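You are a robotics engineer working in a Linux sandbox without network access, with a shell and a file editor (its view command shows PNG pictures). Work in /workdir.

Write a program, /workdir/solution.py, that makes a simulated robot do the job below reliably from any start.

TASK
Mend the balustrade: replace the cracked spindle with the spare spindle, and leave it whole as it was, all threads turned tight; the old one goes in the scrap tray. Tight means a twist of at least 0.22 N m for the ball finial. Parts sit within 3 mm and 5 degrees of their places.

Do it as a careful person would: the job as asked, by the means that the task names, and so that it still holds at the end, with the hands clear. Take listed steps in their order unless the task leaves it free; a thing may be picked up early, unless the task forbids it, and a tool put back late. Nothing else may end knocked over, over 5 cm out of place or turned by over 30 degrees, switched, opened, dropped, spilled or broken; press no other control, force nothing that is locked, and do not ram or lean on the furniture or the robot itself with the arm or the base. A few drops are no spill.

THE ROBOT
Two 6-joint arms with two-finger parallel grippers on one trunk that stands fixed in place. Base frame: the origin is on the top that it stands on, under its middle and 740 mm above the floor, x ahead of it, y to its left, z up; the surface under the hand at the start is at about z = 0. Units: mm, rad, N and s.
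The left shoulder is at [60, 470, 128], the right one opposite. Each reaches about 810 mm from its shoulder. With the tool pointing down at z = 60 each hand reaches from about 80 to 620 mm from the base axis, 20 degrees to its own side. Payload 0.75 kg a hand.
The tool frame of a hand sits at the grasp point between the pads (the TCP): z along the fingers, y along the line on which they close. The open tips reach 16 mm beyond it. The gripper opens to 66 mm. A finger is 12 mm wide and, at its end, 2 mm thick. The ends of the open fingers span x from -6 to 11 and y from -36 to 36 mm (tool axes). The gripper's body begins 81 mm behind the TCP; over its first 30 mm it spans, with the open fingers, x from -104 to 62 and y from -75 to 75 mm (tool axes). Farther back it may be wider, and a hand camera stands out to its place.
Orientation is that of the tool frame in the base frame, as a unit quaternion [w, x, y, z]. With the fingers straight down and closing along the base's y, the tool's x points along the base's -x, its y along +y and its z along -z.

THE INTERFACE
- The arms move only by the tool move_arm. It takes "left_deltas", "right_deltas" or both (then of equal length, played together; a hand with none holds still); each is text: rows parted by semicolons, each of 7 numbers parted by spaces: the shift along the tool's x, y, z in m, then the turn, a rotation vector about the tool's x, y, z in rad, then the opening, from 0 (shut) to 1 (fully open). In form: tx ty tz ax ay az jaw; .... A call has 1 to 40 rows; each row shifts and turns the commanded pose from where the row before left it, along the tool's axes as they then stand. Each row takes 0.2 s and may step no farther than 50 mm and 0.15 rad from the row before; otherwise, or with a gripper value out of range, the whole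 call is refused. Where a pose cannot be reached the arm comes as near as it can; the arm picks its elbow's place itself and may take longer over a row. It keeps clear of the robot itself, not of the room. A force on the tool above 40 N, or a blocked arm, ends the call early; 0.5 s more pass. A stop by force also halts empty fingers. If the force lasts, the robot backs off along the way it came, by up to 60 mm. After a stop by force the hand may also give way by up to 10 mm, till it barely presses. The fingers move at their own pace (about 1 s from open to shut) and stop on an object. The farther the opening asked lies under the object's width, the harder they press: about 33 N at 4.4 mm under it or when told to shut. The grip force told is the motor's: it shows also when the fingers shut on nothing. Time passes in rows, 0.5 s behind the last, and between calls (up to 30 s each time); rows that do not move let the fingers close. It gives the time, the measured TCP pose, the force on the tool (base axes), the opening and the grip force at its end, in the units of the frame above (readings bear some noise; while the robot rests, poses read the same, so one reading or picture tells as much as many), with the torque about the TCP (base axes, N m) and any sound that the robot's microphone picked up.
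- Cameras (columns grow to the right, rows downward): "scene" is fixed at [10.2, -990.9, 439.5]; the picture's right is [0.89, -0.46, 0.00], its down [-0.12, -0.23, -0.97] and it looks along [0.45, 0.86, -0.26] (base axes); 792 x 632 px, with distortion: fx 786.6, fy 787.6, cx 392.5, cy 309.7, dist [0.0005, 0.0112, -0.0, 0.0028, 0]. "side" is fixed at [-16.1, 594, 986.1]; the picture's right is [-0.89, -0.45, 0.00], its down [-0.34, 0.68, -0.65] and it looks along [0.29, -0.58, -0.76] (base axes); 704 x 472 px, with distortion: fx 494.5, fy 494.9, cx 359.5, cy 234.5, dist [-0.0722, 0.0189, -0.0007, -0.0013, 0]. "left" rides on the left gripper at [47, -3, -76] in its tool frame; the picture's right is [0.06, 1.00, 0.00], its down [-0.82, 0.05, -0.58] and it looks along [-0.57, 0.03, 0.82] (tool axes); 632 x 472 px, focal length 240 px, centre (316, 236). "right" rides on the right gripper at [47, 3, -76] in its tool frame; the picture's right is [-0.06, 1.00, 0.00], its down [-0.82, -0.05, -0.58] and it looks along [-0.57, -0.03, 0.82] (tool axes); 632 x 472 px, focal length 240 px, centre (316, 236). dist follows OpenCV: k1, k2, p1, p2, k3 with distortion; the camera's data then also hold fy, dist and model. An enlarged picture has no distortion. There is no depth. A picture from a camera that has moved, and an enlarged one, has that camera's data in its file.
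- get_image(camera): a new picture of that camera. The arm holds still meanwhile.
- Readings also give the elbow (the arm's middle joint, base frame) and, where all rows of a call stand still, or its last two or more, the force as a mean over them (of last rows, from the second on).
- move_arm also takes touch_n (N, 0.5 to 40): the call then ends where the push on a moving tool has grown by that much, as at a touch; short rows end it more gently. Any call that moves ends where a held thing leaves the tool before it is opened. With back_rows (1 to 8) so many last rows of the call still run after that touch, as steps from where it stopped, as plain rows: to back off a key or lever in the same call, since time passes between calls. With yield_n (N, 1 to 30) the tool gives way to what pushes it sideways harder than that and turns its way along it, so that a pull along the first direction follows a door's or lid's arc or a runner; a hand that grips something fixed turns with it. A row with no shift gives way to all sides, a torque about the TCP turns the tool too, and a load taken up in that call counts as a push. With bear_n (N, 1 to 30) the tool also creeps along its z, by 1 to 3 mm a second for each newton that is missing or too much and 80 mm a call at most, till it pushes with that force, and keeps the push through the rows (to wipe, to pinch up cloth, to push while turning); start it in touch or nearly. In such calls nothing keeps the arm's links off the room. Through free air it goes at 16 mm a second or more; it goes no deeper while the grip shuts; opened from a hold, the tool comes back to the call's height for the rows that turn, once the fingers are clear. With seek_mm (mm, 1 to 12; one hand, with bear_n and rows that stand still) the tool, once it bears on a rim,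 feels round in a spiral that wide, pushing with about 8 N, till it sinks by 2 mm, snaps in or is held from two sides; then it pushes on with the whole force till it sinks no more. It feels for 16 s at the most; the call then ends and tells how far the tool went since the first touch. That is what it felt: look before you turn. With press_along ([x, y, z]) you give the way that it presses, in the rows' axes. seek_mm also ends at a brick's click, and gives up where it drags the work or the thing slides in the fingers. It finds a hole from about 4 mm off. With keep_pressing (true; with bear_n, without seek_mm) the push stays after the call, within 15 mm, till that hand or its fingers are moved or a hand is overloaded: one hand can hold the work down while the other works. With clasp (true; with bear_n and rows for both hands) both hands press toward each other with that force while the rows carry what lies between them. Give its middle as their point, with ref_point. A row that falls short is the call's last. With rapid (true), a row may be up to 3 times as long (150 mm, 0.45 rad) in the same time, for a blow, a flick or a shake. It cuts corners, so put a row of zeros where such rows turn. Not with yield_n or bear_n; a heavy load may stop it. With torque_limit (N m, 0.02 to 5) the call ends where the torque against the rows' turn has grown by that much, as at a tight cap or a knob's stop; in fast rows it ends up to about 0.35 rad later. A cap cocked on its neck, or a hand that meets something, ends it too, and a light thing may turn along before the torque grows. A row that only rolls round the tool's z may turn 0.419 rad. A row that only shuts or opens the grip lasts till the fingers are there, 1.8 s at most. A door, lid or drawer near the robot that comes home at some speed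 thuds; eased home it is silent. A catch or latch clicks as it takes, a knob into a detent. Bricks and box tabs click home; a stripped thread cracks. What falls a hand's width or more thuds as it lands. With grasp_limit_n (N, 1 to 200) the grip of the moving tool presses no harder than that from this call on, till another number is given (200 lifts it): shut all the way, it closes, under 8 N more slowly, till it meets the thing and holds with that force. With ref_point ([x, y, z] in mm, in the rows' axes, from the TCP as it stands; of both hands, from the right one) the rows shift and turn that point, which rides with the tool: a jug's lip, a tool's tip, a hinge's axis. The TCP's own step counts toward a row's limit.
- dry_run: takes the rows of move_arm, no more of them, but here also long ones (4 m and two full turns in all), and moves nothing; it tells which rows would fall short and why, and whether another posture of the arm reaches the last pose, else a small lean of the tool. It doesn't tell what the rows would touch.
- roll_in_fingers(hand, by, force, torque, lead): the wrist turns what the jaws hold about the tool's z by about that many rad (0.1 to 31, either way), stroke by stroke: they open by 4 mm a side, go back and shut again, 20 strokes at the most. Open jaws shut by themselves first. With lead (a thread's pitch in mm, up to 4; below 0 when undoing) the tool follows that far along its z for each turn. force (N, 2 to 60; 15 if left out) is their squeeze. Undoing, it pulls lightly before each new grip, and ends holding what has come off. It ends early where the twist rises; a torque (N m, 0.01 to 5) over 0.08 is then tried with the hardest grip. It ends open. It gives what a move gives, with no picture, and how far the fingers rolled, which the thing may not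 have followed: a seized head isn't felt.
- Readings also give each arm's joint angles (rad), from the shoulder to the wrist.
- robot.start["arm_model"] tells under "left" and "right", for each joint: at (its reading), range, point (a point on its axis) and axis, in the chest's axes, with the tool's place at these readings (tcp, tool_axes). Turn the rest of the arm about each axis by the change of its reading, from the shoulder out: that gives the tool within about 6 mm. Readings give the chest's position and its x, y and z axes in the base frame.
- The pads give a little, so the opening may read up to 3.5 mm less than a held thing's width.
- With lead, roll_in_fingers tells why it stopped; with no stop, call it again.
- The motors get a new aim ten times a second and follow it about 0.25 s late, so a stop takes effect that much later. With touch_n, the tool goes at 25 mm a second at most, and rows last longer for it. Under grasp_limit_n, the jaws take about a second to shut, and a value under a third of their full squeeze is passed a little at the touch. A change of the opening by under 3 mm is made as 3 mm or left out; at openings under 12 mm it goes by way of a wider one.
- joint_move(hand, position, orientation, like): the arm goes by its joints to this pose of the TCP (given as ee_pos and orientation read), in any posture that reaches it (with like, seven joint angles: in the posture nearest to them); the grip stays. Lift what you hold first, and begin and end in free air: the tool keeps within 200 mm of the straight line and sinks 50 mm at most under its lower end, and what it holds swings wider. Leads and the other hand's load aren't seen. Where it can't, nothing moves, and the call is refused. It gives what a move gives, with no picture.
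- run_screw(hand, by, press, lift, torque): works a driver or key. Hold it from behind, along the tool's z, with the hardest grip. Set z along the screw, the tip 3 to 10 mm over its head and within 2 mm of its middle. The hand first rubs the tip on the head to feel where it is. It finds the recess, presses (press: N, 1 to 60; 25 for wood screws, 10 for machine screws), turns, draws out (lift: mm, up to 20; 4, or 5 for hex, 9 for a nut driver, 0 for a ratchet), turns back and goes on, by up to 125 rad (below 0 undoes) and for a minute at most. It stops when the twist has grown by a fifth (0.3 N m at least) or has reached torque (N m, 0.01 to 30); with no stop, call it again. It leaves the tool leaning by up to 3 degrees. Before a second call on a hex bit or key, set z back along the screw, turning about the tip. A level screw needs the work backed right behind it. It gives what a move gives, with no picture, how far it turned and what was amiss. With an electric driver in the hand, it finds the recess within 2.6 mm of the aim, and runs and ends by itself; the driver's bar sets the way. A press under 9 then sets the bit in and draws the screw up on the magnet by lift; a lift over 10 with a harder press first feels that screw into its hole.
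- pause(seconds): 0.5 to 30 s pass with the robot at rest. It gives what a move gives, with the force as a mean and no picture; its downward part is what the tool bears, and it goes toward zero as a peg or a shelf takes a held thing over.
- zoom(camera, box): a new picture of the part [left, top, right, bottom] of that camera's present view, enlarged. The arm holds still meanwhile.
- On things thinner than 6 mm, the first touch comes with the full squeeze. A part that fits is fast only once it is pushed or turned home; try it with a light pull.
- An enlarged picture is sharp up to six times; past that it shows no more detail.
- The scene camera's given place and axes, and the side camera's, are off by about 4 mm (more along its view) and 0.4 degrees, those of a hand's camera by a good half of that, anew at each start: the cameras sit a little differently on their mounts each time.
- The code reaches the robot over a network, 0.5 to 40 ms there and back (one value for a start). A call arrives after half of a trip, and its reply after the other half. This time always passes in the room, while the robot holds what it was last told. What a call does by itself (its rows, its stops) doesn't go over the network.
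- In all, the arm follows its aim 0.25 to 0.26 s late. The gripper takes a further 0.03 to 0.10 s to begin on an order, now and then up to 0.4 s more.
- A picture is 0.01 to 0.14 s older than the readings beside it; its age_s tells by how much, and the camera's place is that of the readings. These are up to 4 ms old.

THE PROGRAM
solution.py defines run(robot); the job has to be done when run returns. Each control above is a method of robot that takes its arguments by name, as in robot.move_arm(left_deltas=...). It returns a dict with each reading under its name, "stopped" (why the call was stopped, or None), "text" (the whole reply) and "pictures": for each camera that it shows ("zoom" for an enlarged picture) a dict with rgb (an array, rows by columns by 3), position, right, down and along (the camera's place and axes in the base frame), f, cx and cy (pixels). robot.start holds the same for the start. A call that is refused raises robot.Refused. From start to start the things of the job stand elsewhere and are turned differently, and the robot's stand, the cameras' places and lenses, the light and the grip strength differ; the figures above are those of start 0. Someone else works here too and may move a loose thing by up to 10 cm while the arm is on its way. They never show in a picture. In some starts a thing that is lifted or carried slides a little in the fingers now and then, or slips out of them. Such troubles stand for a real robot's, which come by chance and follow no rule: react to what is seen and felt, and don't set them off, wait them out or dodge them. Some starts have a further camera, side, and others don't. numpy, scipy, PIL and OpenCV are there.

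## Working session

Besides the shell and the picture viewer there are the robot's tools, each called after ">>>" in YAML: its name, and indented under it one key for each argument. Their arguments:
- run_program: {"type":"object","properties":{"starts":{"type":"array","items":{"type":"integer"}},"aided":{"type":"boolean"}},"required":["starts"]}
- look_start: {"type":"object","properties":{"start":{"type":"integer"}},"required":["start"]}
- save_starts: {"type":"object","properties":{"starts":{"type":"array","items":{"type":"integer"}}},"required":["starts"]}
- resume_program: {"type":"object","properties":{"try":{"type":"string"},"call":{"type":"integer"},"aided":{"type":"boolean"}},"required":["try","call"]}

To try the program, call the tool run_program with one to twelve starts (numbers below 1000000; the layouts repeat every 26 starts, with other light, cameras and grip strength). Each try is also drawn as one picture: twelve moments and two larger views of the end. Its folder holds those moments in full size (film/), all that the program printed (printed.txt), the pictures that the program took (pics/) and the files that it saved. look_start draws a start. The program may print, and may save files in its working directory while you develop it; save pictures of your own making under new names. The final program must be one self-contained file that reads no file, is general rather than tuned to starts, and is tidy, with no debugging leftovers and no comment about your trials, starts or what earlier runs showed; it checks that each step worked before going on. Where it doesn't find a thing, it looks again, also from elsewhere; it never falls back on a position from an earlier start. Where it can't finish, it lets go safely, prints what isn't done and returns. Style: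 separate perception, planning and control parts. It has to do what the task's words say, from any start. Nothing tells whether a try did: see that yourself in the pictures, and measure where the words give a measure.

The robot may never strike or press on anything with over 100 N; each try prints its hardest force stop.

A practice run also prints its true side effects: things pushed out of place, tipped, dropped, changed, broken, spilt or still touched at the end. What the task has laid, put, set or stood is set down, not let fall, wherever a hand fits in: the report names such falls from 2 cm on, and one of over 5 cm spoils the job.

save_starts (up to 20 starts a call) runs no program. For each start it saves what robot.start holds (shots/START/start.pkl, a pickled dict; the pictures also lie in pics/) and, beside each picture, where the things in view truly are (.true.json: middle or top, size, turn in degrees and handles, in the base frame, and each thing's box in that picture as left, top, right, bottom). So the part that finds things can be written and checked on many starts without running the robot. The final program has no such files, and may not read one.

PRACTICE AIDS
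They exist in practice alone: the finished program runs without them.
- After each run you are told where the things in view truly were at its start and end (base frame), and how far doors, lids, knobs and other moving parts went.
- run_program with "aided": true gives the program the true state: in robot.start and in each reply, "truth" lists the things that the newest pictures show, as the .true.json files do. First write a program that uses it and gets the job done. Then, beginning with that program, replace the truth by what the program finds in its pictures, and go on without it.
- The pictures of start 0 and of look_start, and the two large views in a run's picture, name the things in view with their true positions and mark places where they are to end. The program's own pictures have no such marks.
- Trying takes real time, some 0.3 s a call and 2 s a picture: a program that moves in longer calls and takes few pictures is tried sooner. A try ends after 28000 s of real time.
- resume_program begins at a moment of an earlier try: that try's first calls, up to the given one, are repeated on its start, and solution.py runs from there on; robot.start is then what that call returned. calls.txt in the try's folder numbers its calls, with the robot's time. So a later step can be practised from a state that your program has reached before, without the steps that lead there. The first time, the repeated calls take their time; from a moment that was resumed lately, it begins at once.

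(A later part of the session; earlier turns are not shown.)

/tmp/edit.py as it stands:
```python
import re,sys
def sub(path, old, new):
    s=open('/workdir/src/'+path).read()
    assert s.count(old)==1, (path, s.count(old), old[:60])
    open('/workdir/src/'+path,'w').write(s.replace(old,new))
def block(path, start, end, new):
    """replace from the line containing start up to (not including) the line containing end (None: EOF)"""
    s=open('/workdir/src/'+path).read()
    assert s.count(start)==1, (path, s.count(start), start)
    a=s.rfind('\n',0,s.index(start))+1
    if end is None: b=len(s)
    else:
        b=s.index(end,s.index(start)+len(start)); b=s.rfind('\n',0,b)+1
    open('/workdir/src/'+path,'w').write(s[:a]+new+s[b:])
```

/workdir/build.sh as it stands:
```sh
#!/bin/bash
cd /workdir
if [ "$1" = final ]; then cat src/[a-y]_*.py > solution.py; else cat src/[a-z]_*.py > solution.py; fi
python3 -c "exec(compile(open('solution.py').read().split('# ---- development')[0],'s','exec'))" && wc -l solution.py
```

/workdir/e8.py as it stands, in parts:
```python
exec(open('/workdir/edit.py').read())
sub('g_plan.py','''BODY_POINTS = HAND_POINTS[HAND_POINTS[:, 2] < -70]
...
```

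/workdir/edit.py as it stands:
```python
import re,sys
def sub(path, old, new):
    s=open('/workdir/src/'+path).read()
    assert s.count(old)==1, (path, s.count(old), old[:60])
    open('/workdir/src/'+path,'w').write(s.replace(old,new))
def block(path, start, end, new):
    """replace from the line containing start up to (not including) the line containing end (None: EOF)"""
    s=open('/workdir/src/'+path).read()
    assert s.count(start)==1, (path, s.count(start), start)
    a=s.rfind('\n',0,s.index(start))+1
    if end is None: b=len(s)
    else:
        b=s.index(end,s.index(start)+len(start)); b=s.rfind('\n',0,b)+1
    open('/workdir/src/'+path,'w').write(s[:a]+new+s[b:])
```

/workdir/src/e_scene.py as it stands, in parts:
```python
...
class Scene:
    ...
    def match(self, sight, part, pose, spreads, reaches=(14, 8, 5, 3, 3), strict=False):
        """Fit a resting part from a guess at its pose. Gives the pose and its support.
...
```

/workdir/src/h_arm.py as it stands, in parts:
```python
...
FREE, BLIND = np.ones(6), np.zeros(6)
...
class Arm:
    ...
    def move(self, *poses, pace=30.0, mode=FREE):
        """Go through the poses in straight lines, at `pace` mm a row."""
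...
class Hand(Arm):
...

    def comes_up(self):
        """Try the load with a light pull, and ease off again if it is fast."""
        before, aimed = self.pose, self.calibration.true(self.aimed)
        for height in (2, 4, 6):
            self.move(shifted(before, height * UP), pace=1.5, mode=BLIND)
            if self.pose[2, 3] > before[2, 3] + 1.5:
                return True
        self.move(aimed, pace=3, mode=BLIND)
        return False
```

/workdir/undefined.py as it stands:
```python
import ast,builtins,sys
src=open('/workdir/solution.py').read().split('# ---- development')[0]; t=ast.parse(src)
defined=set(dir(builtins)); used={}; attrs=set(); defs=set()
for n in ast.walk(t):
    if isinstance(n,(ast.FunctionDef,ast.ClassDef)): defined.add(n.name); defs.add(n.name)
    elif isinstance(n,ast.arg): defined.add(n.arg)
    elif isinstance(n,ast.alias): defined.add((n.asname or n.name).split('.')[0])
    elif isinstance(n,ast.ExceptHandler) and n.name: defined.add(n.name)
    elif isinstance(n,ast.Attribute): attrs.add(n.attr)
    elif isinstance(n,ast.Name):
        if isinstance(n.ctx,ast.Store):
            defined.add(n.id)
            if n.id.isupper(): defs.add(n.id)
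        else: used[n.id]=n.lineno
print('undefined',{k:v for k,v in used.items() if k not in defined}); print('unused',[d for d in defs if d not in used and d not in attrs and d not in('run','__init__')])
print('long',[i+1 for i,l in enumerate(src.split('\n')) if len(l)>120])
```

```bash
cd /workdir && python3 - <<'E'
import re,glob,numpy as np
for d in sorted(glob.glob('runs/035_*')):
    seqs=[];cur=[];last=-9
    for l in open(d+'/log.txt'):
        m=re.match(r'\[(\d+)\]\s+pull (\w+) (\w+) z0 (\S+) want (\S+) got (\S+) F0 (\S+) F \[(.*)\]',l)
        if m:
            n=int(m[1])
            if n!=last+1: cur=[];seqs.append(cur)
            last=n; cur.append((m[2],m[3],float(m[4]),float(m[6]),float(m[7]),eval(m[8])))
        elif 'comes up' in l: cur.append('UP')
    print(d, 'troubles', sum('TROUBLE' in l for l in open(d+'/log.txt')))
    for s in seqs:
        st=[x for x in s if x!='UP']
        print('  ',st[0][0][0],st[0][1][:3],'F0 %.0f'%st[0][4],' '.join('%+.1f/%.0f'%(x[3]-st[0][2],x[5][2]) for x in st),'UP' if 'UP' in s else '', end=' |')
    print()
E
```

```text
runs/035_start7001 troubles 0
   l tak F0 4 +0.1/-4 +0.1/-5 +0.2/-9  |   l tak F0 0 +0.0/-2 -0.1/-2 -0.1/-5  |   l tak F0 -1 +0.1/-14 +0.1/-16 +0.2/-17  |   l tak F0 -4 +0.2/-14 +0.2/-15 +0.3/-15  |   l tak F0 -0 +0.0/-4 +0.0/-11 +0.0/-14  |   l tak F0 -2 +0.0/-7 +0.0/-15 +0.0/-16  |   l tak F0 0 +0.0/0 +0.1/-12 +0.1/-12  |   l tak F0 1 +0.0/-1 +0.0/-1 -0.1/-4  |   l tak F0 -0 +2.1/-2 UP |   r tak F0 1 +0.1/-8 +0.1/-12 +0.3/-18  |   r tak F0 2 +0.2/-12 +0.2/-17 +0.2/-19  |   r tak F0 -2 +0.0/-7 +0.0/-13 +0.1/-17  |   r tak F0 5 +0.1/-10 +0.2/-14 +0.2/-17  |   r tak F0 -4 -0.1/-8 +0.0/-12 +0.1/-18  |   r tak F0 0 +0.1/-6 +0.1/-10 +0.2/-13  |   r tak F0 0 +0.1/-3 +0.2/-15 +0.2/-20  |   r tak F0 2 +0.1/-9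 +0.3/-10 +0.4/-18  |   r tak F0 -0 +0.1/-1 +2.6/-2 UP |   r fit F0 3 +0.1/-12 +0.2/-13 +0.2/-17  |   l fit F0 6 -0.9/-6 -1.3/-12 -1.7/-16  |
runs/035_start7002 troubles 1
   l tak F0 1 +0.0/0 +0.0/-10 +0.1/-13  |   l tak F0 -0 +0.1/-5 +0.1/-8 +0.2/-10  |   l tak F0 2 +0.0/-4 +0.0/-4 +0.0/-12  |   l tak F0 -7 -0.2/0 -0.3/-2 -0.3/-2  |   l tak F0 -1 +0.1/-14 +0.2/-16 +0.2/-17  |   l tak F0 0 +0.0/-4 +0.1/-6 +0.1/-8  |   l tak F0 -7 +0.0/-6 +0.0/-16 +0.1/-18  |   l tak F0 -1 +0.1/-12 +0.2/-14 +0.2/-16  |   l tak F0 -1 +1.0/-2 +3.2/-1 UP |   r tak F0 -2 +0.0/-6 +0.0/-10 +0.1/-16  |   r tak F0 -4 +0.1/-13 +0.1/-18 +0.2/-21  |   r tak F0 -0 +0.1/-7 +0.2/-11 +0.3/-19  |   r tak F0 1 +0.0/-11 +0.2/-15 +0.3/-21  |   r tak F0 -2 +0.1/-15 +0.2/-18 +0.3/-24  |   r tak F0 1 +0.0/-10 +0.2/-18 +0.3/-21  |   r tak F0 -0 +0.1/-12 +0.2/-17 +0.3/-24  |   r tak F0 -4 +0.1/-14 +0.2/-20 +0.2/-23  |   r tak F0 0 +1.8/-3 UP |   r fit F0 2 +0.1/-15 +0.1/-18 +0.1/-21  |   l fit F0 9 +0.1/-11 +0.1/-17 +0.3/-19  |
runs/035_start7003 troubles 0
   l tak F0 2 +0.0/0 +0.1/-2 +0.2/-6  |   l tak F0 -2 +0.0/-13 +0.0/-16 +0.1/-17  |   l tak F0 -4 +0.0/-1 +0.0/-8 +0.0/-12  |   l tak F0 -4 +0.0/-9 +0.0/-10 +0.2/-14  |   l tak F0 -0 +0.0/-2 +0.0/-7 +0.0/-7  |   l tak F0 5 +0.0/-4 +0.1/-8 +0.1/-10  |   l tak F0 0 +0.0/-4 +0.0/-13 +0.1/-16  |   l tak F0 4 +0.0/-4 +0.1/-7 +0.2/-11  |   l tak F0 -0 +0.2/-2 +3.3/-1 UP |   r tak F0 -3 +0.1/-12 +0.1/-16 +0.1/-19  |   r tak F0 -1 +0.1/-10 +0.1/-17 +0.1/-20  |   r tak F0 3 +0.0/-10 +0.0/-14 +0.1/-18  |   r tak F0 -2 +0.1/-11 +0.2/-19 +0.2/-20  |   r tak F0 0 +0.0/-15 +0.1/-18 +0.1/-22  |   r tak F0 -1 +0.1/-12 +0.1/-17 +0.2/-22  |   r tak F0 0 +0.1/-6 +0.2/-16 +0.1/-20  |   r tak F0 2 +0.0/-6 +0.1/-14 +0.1/-20  |   r tak F0 0 +0.9/-2 +3.8/-1 UP |   r fit F0 2 +0.0/-17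 +0.1/-19 +0.1/-22  |   l fit F0 5 +0.1/-5 +0.1/-9 +0.2/-12  |
runs/035_start7007 troubles 0
   l tak F0 -3 +0.1/-7 +0.2/-7 +0.2/-10  |   l tak F0 6 +0.0/-6 +0.0/-9 +0.1/-14  |   l tak F0 -0 +0.0/-5 +0.1/-11 +0.1/-13  |   l tak F0 0 +0.1/-3 +0.1/-12 +0.2/-14  |   l tak F0 2 +0.0/-4 +0.0/-8 +0.1/-12  |   l tak F0 -6 -0.2/0 -0.3/-1 -0.3/-6  |   l tak F0 -2 +0.0/-3 +0.0/-7 +0.0/-9  |   l tak F0 0 -0.1/-4 -0.1/-7 +0.0/-13  |   l tak F0 -0 +1.4/-1 +3.0/-1 UP |   r tak F0 -3 +0.0/-3 +0.0/-9 +0.0/-15  |   r tak F0 -2 -0.1/-14 -0.1/-18 +0.0/-24  |   r tak F0 2 +0.0/-11 +0.2/-18 +0.3/-24  |   r tak F0 2 +0.2/-10 +0.3/-19 +0.3/-22  |   r tak F0 1 +0.0/-12 +0.1/-16 +0.2/-21  |   r tak F0 -0 +0.2/-10 +0.3/-16 +0.4/-24  |   r tak F0 2 +0.0/-7 +0.1/-14 +0.2/-17  |   r tak F0 0 +0.0/-6 +0.1/-18 +0.1/-21  |   r tak F0 -0 +1.8/-2 UP |   r fit F0 -2 +0.0/-5 +0.1/-10 +0.2/-17  |   l fit F0 7 +0.0/-8 +0.0/-13 +0.0/-14  |
runs/035_start7010 troubles 0
   l tak F0 -0 +0.2/-7 +0.1/-7 +0.1/-15  |   l tak F0 -0 +0.0/-4 +0.1/-7 +0.1/-12  |   l tak F0 1 +0.1/-11 +0.1/-18 +0.3/-21  |   l tak F0 -2 +0.0/-10 +0.1/-14 +0.2/-17  |   l tak F0 -4 +0.1/-15 +0.1/-19 +0.2/-22  |   l tak F0 -3 +0.1/-10 +0.0/-18 +0.3/-22  |   l tak F0 -4 +0.1/-11 +0.1/-17 +0.1/-22  |   l tak F0 1 +0.1/-14 +0.2/-16 +0.3/-21  |   l tak F0 -1 +2.0/-1 UP |   r tak F0 -6 +0.0/-12 +0.1/-15 +0.1/-20  |   r tak F0 -1 +0.1/-12 +0.1/-16 +0.2/-21  |   r tak F0 -3 +0.1/-17 +0.1/-20 +0.1/-22  |   r tak F0 -1 +0.0/-7 +0.1/-23 +0.2/-24  |   r tak F0 4 +0.0/-8 +0.1/-17 +0.1/-22  |   r tak F0 -0 +0.1/-11 +0.2/-13 +0.2/-21  |   r tak F0 -1 +0.0/-3 +0.1/-11 +0.1/-20  |   r tak F0 0 +0.1/-19 +0.2/-22 +0.9/-23  |   r tak F0 0 +0.2/-1 +2.9/-1 UP |   r fit F0 4 +0.1/-9 +0.3/-16 +0.4/-22  |   l fit F0 2 +0.1/-7 +0.1/-15 +0.1/-19  |
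runs/035_start7105 troubles 0
   l tak F0 0 +0.0/-6 +0.1/-10 +0.2/-15  |   l tak F0 -3 +0.0/-10 +0.0/-12 +0.1/-14  |   l tak F0 -5 +0.0/-16 +0.0/-15 +0.1/-19  |   l tak F0 0 +0.0/-2 +0.0/-4 -0.1/-7  |   l tak F0 6 +0.0/-1 +0.0/-4 -0.1/-5  |   l tak F0 -1 +0.0/0 +0.1/-14 +0.2/-17  |   l tak F0 2 +0.0/-1 +0.1/-6 +0.1/-7  |   l tak F0 3 -0.1/-3 -0.2/-13 -0.2/-13  |   l tak F0 0 +0.0/-2 +2.9/-2 UP |   r tak F0 1 +0.0/-2 +0.1/-9 +0.1/-14  |   r tak F0 -2 +0.0/-8 +0.1/-11 +0.1/-19  |   r tak F0 2 +0.2/-8 +0.2/-13 +0.3/-19  |   r tak F0 0 +0.1/-3 +0.2/-14 +0.2/-19  |   r tak F0 2 +0.0/-6 +0.1/-11 +0.1/-16  |   r tak F0 -2 +0.1/-11 +0.1/-16 +0.2/-20  |   r tak F0 -2 +0.1/-13 +0.2/-15 +0.2/-18  |   r tak F0 -1 +0.1/-8 +0.2/-13 +0.2/-18  |   r tak F0 -0 +1.0/-0 +3.4/-2 UP |   r fit F0 3 +0.1/-9 +0.2/-15 +0.3/-17  |   l fit F0 11 +0.0/-12 -0.1/-14 -0.1/-16  |
```

```bash
cd /workdir && python3 - <<'E'
exec(open('/workdir/edit.py').read())
sub('h_arm.py','''                return True
        self.move(aimed, pace=3, mode=BLIND)
''','''                return True
            if self.push < -force:
                break
        self.move(aimed, pace=3, mode=BLIND)
''')
sub('h_arm.py','''    def comes_up(self):
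        """Try the load with a light pull, and ease off again if it is fast."""''','''    def comes_up(self, force=8.0):
        """Try the load with a light pull that grows step by step, and ease off again if it is fast."""''')
E
tail -14 src/h_arm.py; grep -n -B14 -A12 TROUBLE runs/035_start7002/log.txt | grep -v -E "refine|search|locate" | sed -E 's/ +/ /g' | cut -c1-200
```

```text
        if self.pose[2, 3] < start[2, 3] + height - 6:
            raise Trouble(f'the {self.load.name} is stuck')

    def comes_up(self, force=8.0):
        """Try the load with a light pull that grows step by step, and ease off again if it is fast."""
        before, aimed = self.pose, self.calibration.true(self.aimed)
        for height in (2, 4, 6):
            self.move(shifted(before, height * UP), pace=1.5, mode=BLIND)
            if self.pose[2, 3] > before[2, 3] + 1.5:
                return True
            if self.push < -force:
                break
        self.move(aimed, pace=3, mode=BLIND)
        return False
325-[422] spot rail True [-147.1 -48.1 0. ] rv[ 0. 0. -20.] tilt 0 mid [-147.1 -48.1 8. ] top rail [-147. -48. 8.] yaw -110.0 tilt 0
326-[422] >> reach_for rail
327-[423] route right [-147 -47 232] [-147 -48 200] -> [-147.1 -48.1 59.5] face 70.0 tilt 0.0 room 63 45
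330-[427] evidence 0.0 [-147. -47.8 0.2] top rail [-147. -48. 8.] yaw -110.0 tilt 0
331-[427] confirm rail True [-147. -47.8 0. ] rv[ 0. 0. -20.1] tilt 0 mid [-147. -47.8 8. ] top rail [-147. -48. 8.] yaw -110.0 tilt 0
332-[433] took rail gap 31.4 grip [ 0.4 0.2 19.3] rv[ 127.1 -127.3 0.3] [1.1 0.9 1. 0.7 1.2 1.1]
335-[442] load rail [-146.5 -47.8 42.7] rv[ 0. 0.2 -20.2] corr [-0.6 -0.1 -0.5] [-0.2 -0.1 0. ] mid [-146.5 -47.8 50.7] top rail [-146. -48. 51.] yaw -110.0 tilt 0
336-[442] route right [-146 -48 182] [ 0 0 185] -> [ -0.1 -0.1 184.9] face 89.9 tilt 0.4 room 62 42
337-[443] CALL move_arm {'grasp_limit_n': 200} | stopped in row 3 (right hand): the held thing left the tool; the commanded pose is now the measured one | F [-0.2, 0.2, -0.7] M [0.03, -0.02, 0.02] gap
338:[443] TROUBLE in fit_rail the rail slipped out of the fingers
339-[443] >> recover 
340-[445] >> fit_rail
341-[445] >> pick_up rail
342-[445] >> find rail
343-[445] route right [-146 -51 198] [-146 -49 230] -> [-145.9 -49.3 230. ] face 159.8 tilt 0.0 room 1500 43
350-[449] spot_seated rail False [-145.9 -49.2 96.6] rv[ 0.3 0.1 -20.2] tilt 0 mid [-145.9 -49.3 104.6] top rail [-142. -49. 8.] yaw -106.0 tilt 0
```

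```bash
cd /workdir && ./build.sh final && python3 undefined.py; cp solution.py bak/final_v4.py
```

```text
2098 solution.py
undefined {}
unused []
long []
```

>>> run_program:
  starts: [8001,8002,8003,8004,8005,8006,8007,8008,8009,8010,8011,8012]

```text
start 8001: the program ran to its end; ended at 1248 s after 677 calls; force stops 0; side effects: none; picture: runs/036_start8001/film.png
truly, at the start (base frame, mm): spindle middle [285.0, 37.0, 71.0], turned -90.0 degrees; spindle middle [285.0, -21.0, 71.0], turned -90.0 degrees; spare spindle middle [189.0, -319.0, 75.0], turned -111.0 degrees; spindle middle [285.0, -137.0, 71.0], turned -90.0 degrees; top rail middle [285.0, -50.0, 130.0], turned -90.0 degrees; ball finial middle [285.0, 95.0, 159.0], turned -90.0 degrees; ball finial middle [285.0, -195.0, 159.0], turned -90.0 degrees; cracked spindle middle [285.0, -79.0, 71.0], turned -90.0 degrees; gallery scrap top [285.0, 295.0, 4.0], turned -90.0 degrees; drilled block middle [189.0, -319.0, 13.0], turned -111.0 degrees; scrap tray middle [285.0, 295.0, 18.0], turned -90.0 degrees; leaflet middle [529.0, -449.0, 133.0], turned -82.0 degrees
truly, at the end (base frame, mm): spindle middle [285.0, 37.0, 71.0], turned -90.0 degrees; spindle middle [285.0, -21.0, 71.0], turned -90.0 degrees; spare spindle middle [285.0, -79.0, 71.0], turned -73.0 degrees; spindle middle [285.0, -137.0, 71.0], turned -90.0 degrees; top rail middle [286.0, -50.0, 130.0], turned -90.0 degrees; ball finial middle [285.0, 95.0, 160.0], turned -95.0 degrees; ball finial middle [285.0, -195.0, 160.0], turned 130.0 degrees; cracked spindle middle [284.0, 299.0, 14.0], turned -3.0 degrees; gallery scrap top [285.0, 295.0, 4.0], turned -90.0 degrees; drilled block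 middle [188.0, -319.0, 13.0], turned -111.0 degrees; scrap tray middle [285.0, 295.0, 18.0], turned -90.0 degrees; leaflet middle [529.0, -449.0, 133.0], turned -82.0 degrees

start 8002: the program ran to its end; ended at 1227 s after 686 calls; force stops 0; side effects: none; picture: runs/036_start8002/film.png
truly, at the start (base frame, mm): spindle middle [285.0, 37.0, 71.0], turned -90.0 degrees; spindle middle [285.0, -21.0, 71.0], turned -90.0 degrees; spare spindle middle [383.0, -378.0, 75.0], turned -123.0 degrees; spindle middle [285.0, -137.0, 71.0], turned -90.0 degrees; top rail middle [285.0, -50.0, 130.0], turned -90.0 degrees; ball finial middle [285.0, 95.0, 159.0], turned -90.0 degrees; ball finial middle [285.0, -195.0, 159.0], turned -90.0 degrees; cracked spindle middle [285.0, -79.0, 71.0], turned -90.0 degrees; gallery scrap top [285.0, 295.0, 4.0], turned -90.0 degrees; scrap tray middle [285.0, 295.0, 18.0], turned -90.0 degrees; drilled block middle [383.0, -378.0, 13.0], turned -123.0 degrees
truly, at the end (base frame, mm): spindle middle [285.0, 37.0, 71.0], turned -90.0 degrees; spindle middle [285.0, -21.0, 71.0], turned -90.0 degrees; spare spindle middle [285.0, -79.0, 71.0], turned -48.0 degrees; spindle middle [285.0, -137.0, 71.0], turned -90.0 degrees; top rail middle [285.0, -51.0, 130.0], turned -90.0 degrees; ball finial middle [285.0, 95.0, 159.0], turned 90.0 degrees; ball finial middle [285.0, -195.0, 159.0], turned 123.0 degrees; cracked spindle middle [284.0, 301.0, 14.0], turned -3.0 degrees; gallery scrap top [285.0, 295.0, 4.0], turned -90.0 degrees; scrap tray middle [285.0, 295.0, 18.0], turned -90.0 degrees; drilled block middle [383.0, -378.0, 13.0], turned -123.0 degrees

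start 8003: the program ran to its end; ended at 1229 s after 666 calls; force stops 0; side effects: none; picture: runs/036_start8003/film.png
truly, at the start (base frame, mm): spindle middle [235.0, -13.0, 71.0], turned -90.0 degrees; spindle middle [235.0, -71.0, 71.0], turned -90.0 degrees; spare spindle middle [191.0, -375.0, 75.0], turned -100.0 degrees; spindle middle [235.0, -187.0, 71.0], turned -90.0 degrees; top rail middle [235.0, -100.0, 130.0], turned -90.0 degrees; ball finial middle [235.0, 45.0, 159.0], turned -90.0 degrees; ball finial middle [235.0, -245.0, 159.0], turned -90.0 degrees; cracked spindle middle [235.0, -129.0, 71.0], turned -90.0 degrees; gallery scrap top [235.0, 245.0, 4.0], turned -90.0 degrees; leaflet middle [471.0, -421.0, 133.0], turned -82.0 degrees; drilled block middle [191.0, -375.0, 13.0], turned -100.0 degrees; scrap tray middle [235.0, 245.0, 18.0], turned -90.0 degrees
truly, at the end (base frame, mm): spindle middle [235.0, -13.0, 71.0], turned -90.0 degrees; spindle middle [235.0, -71.0, 71.0], turned -90.0 degrees; spare spindle middle [235.0, -129.0, 71.0], turned -46.0 degrees; spindle middle [235.0, -187.0, 71.0], turned -90.0 degrees; top rail middle [236.0, -99.0, 130.0], turned -90.0 degrees; ball finial middle [235.0, 45.0, 159.0], turned 100.0 degrees; ball finial middle [235.0, -245.0, 159.0], turned 116.0 degrees; cracked spindle middle [234.0, 252.0, 14.0], turned -3.0 degrees; gallery scrap top [235.0, 244.0, 4.0], turned -90.0 degrees; drilled block middle [191.0, -375.0, 13.0], turned -100.0 degrees; leaflet middle [471.0, -421.0, 133.0], turned -82.0 degrees; scrap tray middle [235.0, 244.0, 18.0], turned -90.0 degrees

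start 8004: the program ran to its end; ended at 1221 s after 677 calls; force stops 0; side effects: none; picture: runs/036_start8004/film.png
truly, at the start (base frame, mm): spindle middle [285.0, 87.0, 71.0], turned -90.0 degrees; spindle middle [285.0, 29.0, 71.0], turned -90.0 degrees; spare spindle middle [296.0, -326.0, 75.0], turned -99.0 degrees; spindle middle [285.0, -87.0, 71.0], turned -90.0 degrees; top rail middle [285.0, 0.0, 130.0], turned -90.0 degrees; ball finial middle [285.0, 145.0, 159.0], turned -90.0 degrees; ball finial middle [285.0, -145.0, 159.0], turned -90.0 degrees; cracked spindle middle [285.0, -29.0, 71.0], turned -90.0 degrees; gallery scrap top [285.0, 345.0, 4.0], turned -90.0 degrees; drilled block middle [296.0, -326.0, 13.0], turned -99.0 degrees; scrap tray middle [285.0, 345.0, 18.0], turned -90.0 degrees; leaflet middle [603.0, -411.0, 133.0], turned -88.0 degrees
truly, at the end (base frame, mm): spindle middle [285.0, 87.0, 71.0], turned -90.0 degrees; spindle middle [285.0, 29.0, 71.0], turned -90.0 degrees; spare spindle middle [285.0, -29.0, 71.0], turned -42.0 degrees; spindle middle [285.0, -87.0, 71.0], turned -90.0 degrees; top rail middle [285.0, 0.0, 130.0], turned -90.0 degrees; ball finial middle [285.0, 145.0, 159.0], turned 94.0 degrees; ball finial middle [285.0, -145.0, 159.0], turned 83.0 degrees; cracked spindle middle [284.0, 349.0, 14.0], turned -2.0 degrees; gallery scrap top [285.0, 345.0, 4.0], turned -90.0 degrees; scrap tray middle [285.0, 345.0, 18.0], turned -90.0 degrees; drilled block middle [295.0, -326.0, 13.0], turned -99.0 degrees; leaflet middle [603.0, -411.0, 133.0], turned -88.0 degrees

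start 8005: the program ran to its end; ended at 1237 s after 679 calls; force stops 0; side effects: none; picture: runs/036_start8005/film.png
truly, at the start (base frame, mm): spindle middle [285.0, 37.0, 71.0], turned -90.0 degrees; spindle middle [285.0, -21.0, 71.0], turned -90.0 degrees; spare spindle middle [269.0, -358.0, 75.0], turned -125.0 degrees; spindle middle [285.0, -137.0, 71.0], turned -90.0 degrees; top rail middle [285.0, -50.0, 130.0], turned -90.0 degrees; ball finial middle [285.0, 95.0, 159.0], turned -90.0 degrees; ball finial middle [285.0, -195.0, 159.0], turned -90.0 degrees; cracked spindle middle [285.0, -79.0, 71.0], turned -90.0 degrees; gallery scrap top [285.0, 295.0, 4.0], turned -90.0 degrees; scrap tray middle [285.0, 295.0, 18.0], turned -90.0 degrees; drilled block middle [269.0, -358.0, 13.0], turned -125.0 degrees; leaflet middle [521.0, -441.0, 133.0], turned -99.0 degrees
truly, at the end (base frame, mm): spindle middle [285.0, 37.0, 71.0], turned -90.0 degrees; spindle middle [285.0, -21.0, 71.0], turned -90.0 degrees; spare spindle middle [285.0, -79.0, 71.0], turned -64.0 degrees; spindle middle [285.0, -137.0, 71.0], turned -90.0 degrees; top rail middle [284.0, -51.0, 130.0], turned -90.0 degrees; ball finial middle [285.0, 95.0, 159.0], turned 98.0 degrees; ball finial middle [285.0, -195.0, 160.0], turned 128.0 degrees; cracked spindle middle [283.0, 299.0, 14.0], turned -3.0 degrees; gallery scrap top [285.0, 295.0, 4.0], turned -90.0 degrees; drilled block middle [269.0, -358.0, 13.0], turned -125.0 degrees; scrap tray middle [285.0, 295.0, 18.0], turned -90.0 degrees; leaflet middle [521.0, -441.0, 133.0], turned -99.0 degrees

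start 8006: the program ran to its end; ended at 1255 s after 694 calls; force stops 0; side effects: none; picture: runs/036_start8006/film.png
truly, at the start (base frame, mm): spindle middle [235.0, 87.0, 71.0], turned -90.0 degrees; spindle middle [235.0, 29.0, 71.0], turned -90.0 degrees; spare spindle middle [356.0, -246.0, 75.0], turned -113.0 degrees; spindle middle [235.0, -87.0, 71.0], turned -90.0 degrees; top rail middle [235.0, 0.0, 130.0], turned -90.0 degrees; ball finial middle [235.0, 145.0, 159.0], turned -90.0 degrees; ball finial middle [235.0, -145.0, 159.0], turned -90.0 degrees; cracked spindle middle [235.0, -29.0, 71.0], turned -90.0 degrees; gallery scrap top [235.0, 345.0, 4.0], turned -90.0 degrees; drilled block middle [356.0, -246.0, 13.0], turned -113.0 degrees; scrap tray middle [235.0, 345.0, 18.0], turned -90.0 degrees
truly, at the end (base frame, mm): spindle middle [235.0, 87.0, 71.0], turned -90.0 degrees; spindle middle [235.0, 29.0, 71.0], turned -90.0 degrees; spare spindle middle [235.0, -29.0, 71.0], turned -61.0 degrees; spindle middle [235.0, -87.0, 71.0], turned -90.0 degrees; top rail middle [234.0, 0.0, 130.0], turned -90.0 degrees; ball finial middle [235.0, 145.0, 159.0], turned -105.0 degrees; ball finial middle [235.0, -145.0, 160.0], turned 140.0 degrees; cracked spindle middle [233.0, 326.0, 14.0], turned -3.0 degrees; scrap tray middle [235.0, 345.0, 18.0], turned -90.0 degrees; drilled block middle [356.0, -246.0, 13.0], turned -113.0 degrees; leaflet middle [601.0, -353.0, 133.0], turned -108.0 degrees

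start 8007: the program ran to its end; ended at 5219 s after 2636 calls; force stops 0; side effects: none; picture: runs/036_start8007/film.png
truly, at the start (base frame, mm): spindle middle [135.0, -13.0, 71.0], turned -90.0 degrees; spindle middle [135.0, -71.0, 71.0], turned -90.0 degrees; spare spindle middle [209.0, -430.0, 75.0], turned -103.0 degrees; spindle middle [135.0, -187.0, 71.0], turned -90.0 degrees; top rail middle [135.0, -100.0, 130.0], turned -90.0 degrees; ball finial middle [135.0, 45.0, 159.0], turned -90.0 degrees; ball finial middle [135.0, -245.0, 159.0], turned -90.0 degrees; cracked spindle middle [135.0, -129.0, 71.0], turned -90.0 degrees; gallery scrap top [135.0, 245.0, 4.0], turned -90.0 degrees; leaflet middle [458.0, -339.0, 133.0], turned -72.0 degrees; drilled block middle [209.0, -430.0, 13.0], turned -103.0 degrees
truly, at the end (base frame, mm): spindle middle [135.0, -13.0, 71.0], turned -90.0 degrees; spindle middle [135.0, -71.0, 71.0], turned -90.0 degrees; spare spindle middle [135.0, -152.0, 75.0], turned -14.0 degrees; spindle middle [135.0, -188.0, 71.0], turned -90.0 degrees; top rail middle [-52.0, -228.0, 8.0], turned -130.0 degrees; ball finial middle [287.0, 42.0, 22.0], turned -15.0 degrees; ball finial middle [287.0, -59.0, 22.0], turned 32.0 degrees; cracked spindle middle [135.0, 262.0, 14.0], turned 177.0 degrees; gallery scrap top [135.0, 245.0, 4.0], turned -90.0 degrees; drilled block middle [209.0, -430.0, 13.0], turned -103.0 degrees; leaflet middle [458.0, -339.0, 133.0], turned -72.0 degrees; scrap tray middle [135.0, 245.0, 18.0], turned -90.0 degrees
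Not done: fit the spare spindle, as the spare spindle was not found.
Not done: the later steps, so the balustrade is not mended.

start 8008: the program ran to its end; ended at 1239 s after 698 calls; force stops 0; side effects: none; picture: runs/036_start8008/film.png
truly, at the start (base frame, mm): spindle middle [285.0, -13.0, 71.0], turned -90.0 degrees; spindle middle [285.0, -71.0, 71.0], turned -90.0 degrees; spare spindle middle [375.0, -353.0, 75.0], turned -71.0 degrees; spindle middle [285.0, -187.0, 71.0], turned -90.0 degrees; top rail middle [285.0, -100.0, 130.0], turned -90.0 degrees; ball finial middle [285.0, 45.0, 159.0], turned -90.0 degrees; ball finial middle [285.0, -245.0, 159.0], turned -90.0 degrees; cracked spindle middle [285.0, -129.0, 71.0], turned -90.0 degrees; gallery scrap top [285.0, 245.0, 4.0], turned -90.0 degrees; drilled block middle [375.0, -353.0, 13.0], turned -71.0 degrees; scrap tray middle [285.0, 245.0, 18.0], turned -90.0 degrees; leaflet middle [616.0, -407.0, 133.0], turned -102.0 degrees
truly, at the end (base frame, mm): spindle middle [285.0, -13.0, 71.0], turned -90.0 degrees; spindle middle [285.0, -71.0, 71.0], turned -90.0 degrees; spare spindle middle [285.0, -129.0, 71.0], turned -2.0 degrees; spindle middle [285.0, -187.0, 71.0], turned -90.0 degrees; top rail middle [284.0, -100.0, 130.0], turned -90.0 degrees; ball finial middle [285.0, 45.0, 159.0], turned 94.0 degrees; ball finial middle [285.0, -245.0, 159.0], turned 91.0 degrees; cracked spindle middle [292.0, 250.0, 14.0], turned -3.0 degrees; gallery scrap top [293.0, 245.0, 4.0], turned -90.0 degrees; drilled block middle [374.0, -353.0, 13.0], turned -71.0 degrees; scrap tray middle [293.0, 245.0, 18.0], turned -90.0 degrees; leaflet middle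 [616.0, -407.0, 133.0], turned -102.0 degrees

start 8009: the program ran to its end; ended at 1248 s after 687 calls; force stops 0; side effects: none; picture: runs/036_start8009/film.png
truly, at the start (base frame, mm): spindle middle [235.0, -13.0, 71.0], turned -90.0 degrees; spindle middle [235.0, -71.0, 71.0], turned -90.0 degrees; spare spindle middle [266.0, -418.0, 75.0], turned -51.0 degrees; spindle middle [235.0, -187.0, 71.0], turned -90.0 degrees; top rail middle [235.0, -100.0, 130.0], turned -90.0 degrees; ball finial middle [235.0, 45.0, 159.0], turned -90.0 degrees; ball finial middle [235.0, -245.0, 159.0], turned -90.0 degrees; cracked spindle middle [235.0, -129.0, 71.0], turned -90.0 degrees; gallery scrap top [235.0, 245.0, 4.0], turned -90.0 degrees; drilled block middle [266.0, -418.0, 13.0], turned -51.0 degrees; scrap tray middle [235.0, 245.0, 18.0], turned -90.0 degrees; leaflet middle [599.0, -423.0, 133.0], turned -94.0 degrees
truly, at the end (base frame, mm): spindle middle [235.0, -13.0, 71.0], turned -90.0 degrees; spindle middle [235.0, -71.0, 71.0], turned -90.0 degrees; spare spindle middle [235.0, -129.0, 71.0], turned 22.0 degrees; spindle middle [235.0, -187.0, 71.0], turned -90.0 degrees; top rail middle [236.0, -101.0, 130.0], turned -90.0 degrees; ball finial middle [235.0, 45.0, 159.0], turned -43.0 degrees; ball finial middle [235.0, -245.0, 159.0], turned 75.0 degrees; cracked spindle middle [237.0, 248.0, 14.0], turned -3.0 degrees; gallery scrap top [237.0, 245.0, 4.0], turned -91.0 degrees; drilled block middle [265.0, -418.0, 13.0], turned -51.0 degrees; scrap tray middle [237.0, 245.0, 18.0], turned -91.0 degrees; leaflet middle [599.0, -423.0, 133.0], turned -94.0 degrees

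start 8010: the program ran to its end; ended at 1243 s after 690 calls; force stops 0; side effects: none; picture: runs/036_start8010/film.png
truly, at the start (base frame, mm): spindle middle [285.0, -13.0, 71.0], turned -90.0 degrees; spindle middle [285.0, -71.0, 71.0], turned -90.0 degrees; spare spindle middle [321.0, -404.0, 75.0], turned -120.0 degrees; spindle middle [285.0, -187.0, 71.0], turned -90.0 degrees; top rail middle [285.0, -100.0, 130.0], turned -90.0 degrees; ball finial middle [285.0, 45.0, 159.0], turned -90.0 degrees; ball finial middle [285.0, -245.0, 159.0], turned -90.0 degrees; cracked spindle middle [285.0, -129.0, 71.0], turned -90.0 degrees; gallery scrap top [285.0, 245.0, 4.0], turned -90.0 degrees; drilled block middle [321.0, -404.0, 13.0], turned -120.0 degrees; leaflet middle [527.0, -413.0, 133.0], turned -87.0 degrees; scrap tray middle [285.0, 245.0, 18.0], turned -90.0 degrees
truly, at the end (base frame, mm): spindle middle [285.0, -13.0, 71.0], turned -90.0 degrees; spindle middle [285.0, -71.0, 71.0], turned -90.0 degrees; spare spindle middle [285.0, -129.0, 71.0], turned -44.0 degrees; spindle middle [285.0, -187.0, 71.0], turned -90.0 degrees; top rail middle [285.0, -100.0, 130.0], turned -90.0 degrees; ball finial middle [285.0, 45.0, 159.0], turned 67.0 degrees; ball finial middle [285.0, -245.0, 160.0], turned 180.0 degrees; cracked spindle middle [284.0, 250.0, 14.0], turned -3.0 degrees; gallery scrap top [285.0, 245.0, 4.0], turned -90.0 degrees; drilled block middle [321.0, -404.0, 13.0], turned -120.0 degrees; scrap tray middle [285.0, 245.0, 18.0], turned -90.0 degrees; leaflet middle [527.0, -413.0, 133.0], turned -87.0 degrees

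start 8011: the program ran to its end; ended at 1215 s after 687 calls; force stops 0; side effects: none; picture: runs/036_start8011/film.png
truly, at the start (base frame, mm): spindle middle [285.0, 87.0, 71.0], turned -90.0 degrees; spindle middle [285.0, 29.0, 71.0], turned -90.0 degrees; spare spindle middle [348.0, -303.0, 75.0], turned -123.0 degrees; spindle middle [285.0, -87.0, 71.0], turned -90.0 degrees; top rail middle [285.0, 0.0, 130.0], turned -90.0 degrees; ball finial middle [285.0, 145.0, 159.0], turned -90.0 degrees; ball finial middle [285.0, -145.0, 159.0], turned -90.0 degrees; cracked spindle middle [285.0, -29.0, 71.0], turned -90.0 degrees; gallery scrap top [285.0, 345.0, 4.0], turned -90.0 degrees; drilled block middle [348.0, -303.0, 13.0], turned -123.0 degrees; scrap tray middle [285.0, 345.0, 18.0], turned -90.0 degrees
truly, at the end (base frame, mm): spindle middle [285.0, 87.0, 71.0], turned -90.0 degrees; spindle middle [285.0, 29.0, 71.0], turned -90.0 degrees; spare spindle middle [285.0, -29.0, 71.0], turned -65.0 degrees; spindle middle [285.0, -87.0, 71.0], turned -90.0 degrees; top rail middle [285.0, 0.0, 130.0], turned -90.0 degrees; ball finial middle [285.0, 145.0, 160.0], turned 98.0 degrees; ball finial middle [285.0, -145.0, 160.0], turned 139.0 degrees; cracked spindle middle [284.0, 349.0, 14.0], turned -3.0 degrees; gallery scrap top [285.0, 345.0, 4.0], turned -90.0 degrees; scrap tray middle [285.0, 345.0, 18.0], turned -90.0 degrees; drilled block middle [348.0, -303.0, 13.0], turned -123.0 degrees

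start 8012: the program ran to its end; ended at 1223 s after 683 calls; force stops 0; side effects: none; picture: runs/036_start8012/film.png
truly, at the start (base frame, mm): spindle middle [285.0, 37.0, 71.0], turned -90.0 degrees; spindle middle [285.0, -21.0, 71.0], turned -90.0 degrees; spare spindle middle [374.0, -324.0, 75.0], turned -103.0 degrees; spindle middle [285.0, -137.0, 71.0], turned -90.0 degrees; top rail middle [285.0, -50.0, 130.0], turned -90.0 degrees; ball finial middle [285.0, 95.0, 159.0], turned -90.0 degrees; ball finial middle [285.0, -195.0, 159.0], turned -90.0 degrees; cracked spindle middle [285.0, -79.0, 71.0], turned -90.0 degrees; gallery scrap top [285.0, 295.0, 4.0], turned -90.0 degrees; drilled block middle [374.0, -324.0, 13.0], turned -103.0 degrees; scrap tray middle [285.0, 295.0, 18.0], turned -90.0 degrees
truly, at the end (base frame, mm): spindle middle [285.0, 37.0, 71.0], turned -90.0 degrees; spindle middle [285.0, -21.0, 71.0], turned -90.0 degrees; spare spindle middle [285.0, -79.0, 71.0], turned -39.0 degrees; spindle middle [285.0, -137.0, 71.0], turned -90.0 degrees; top rail middle [285.0, -50.0, 130.0], turned -90.0 degrees; ball finial middle [285.0, 95.0, 160.0], turned 96.0 degrees; ball finial middle [285.0, -195.0, 160.0], turned 138.0 degrees; cracked spindle middle [283.0, 300.0, 14.0], turned -3.0 degrees; gallery scrap top [285.0, 295.0, 4.0], turned -90.0 degrees; scrap tray middle [285.0, 295.0, 18.0], turned -90.0 degrees; drilled block middle [375.0, -324.0, 13.0], turned -103.0 degrees
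```

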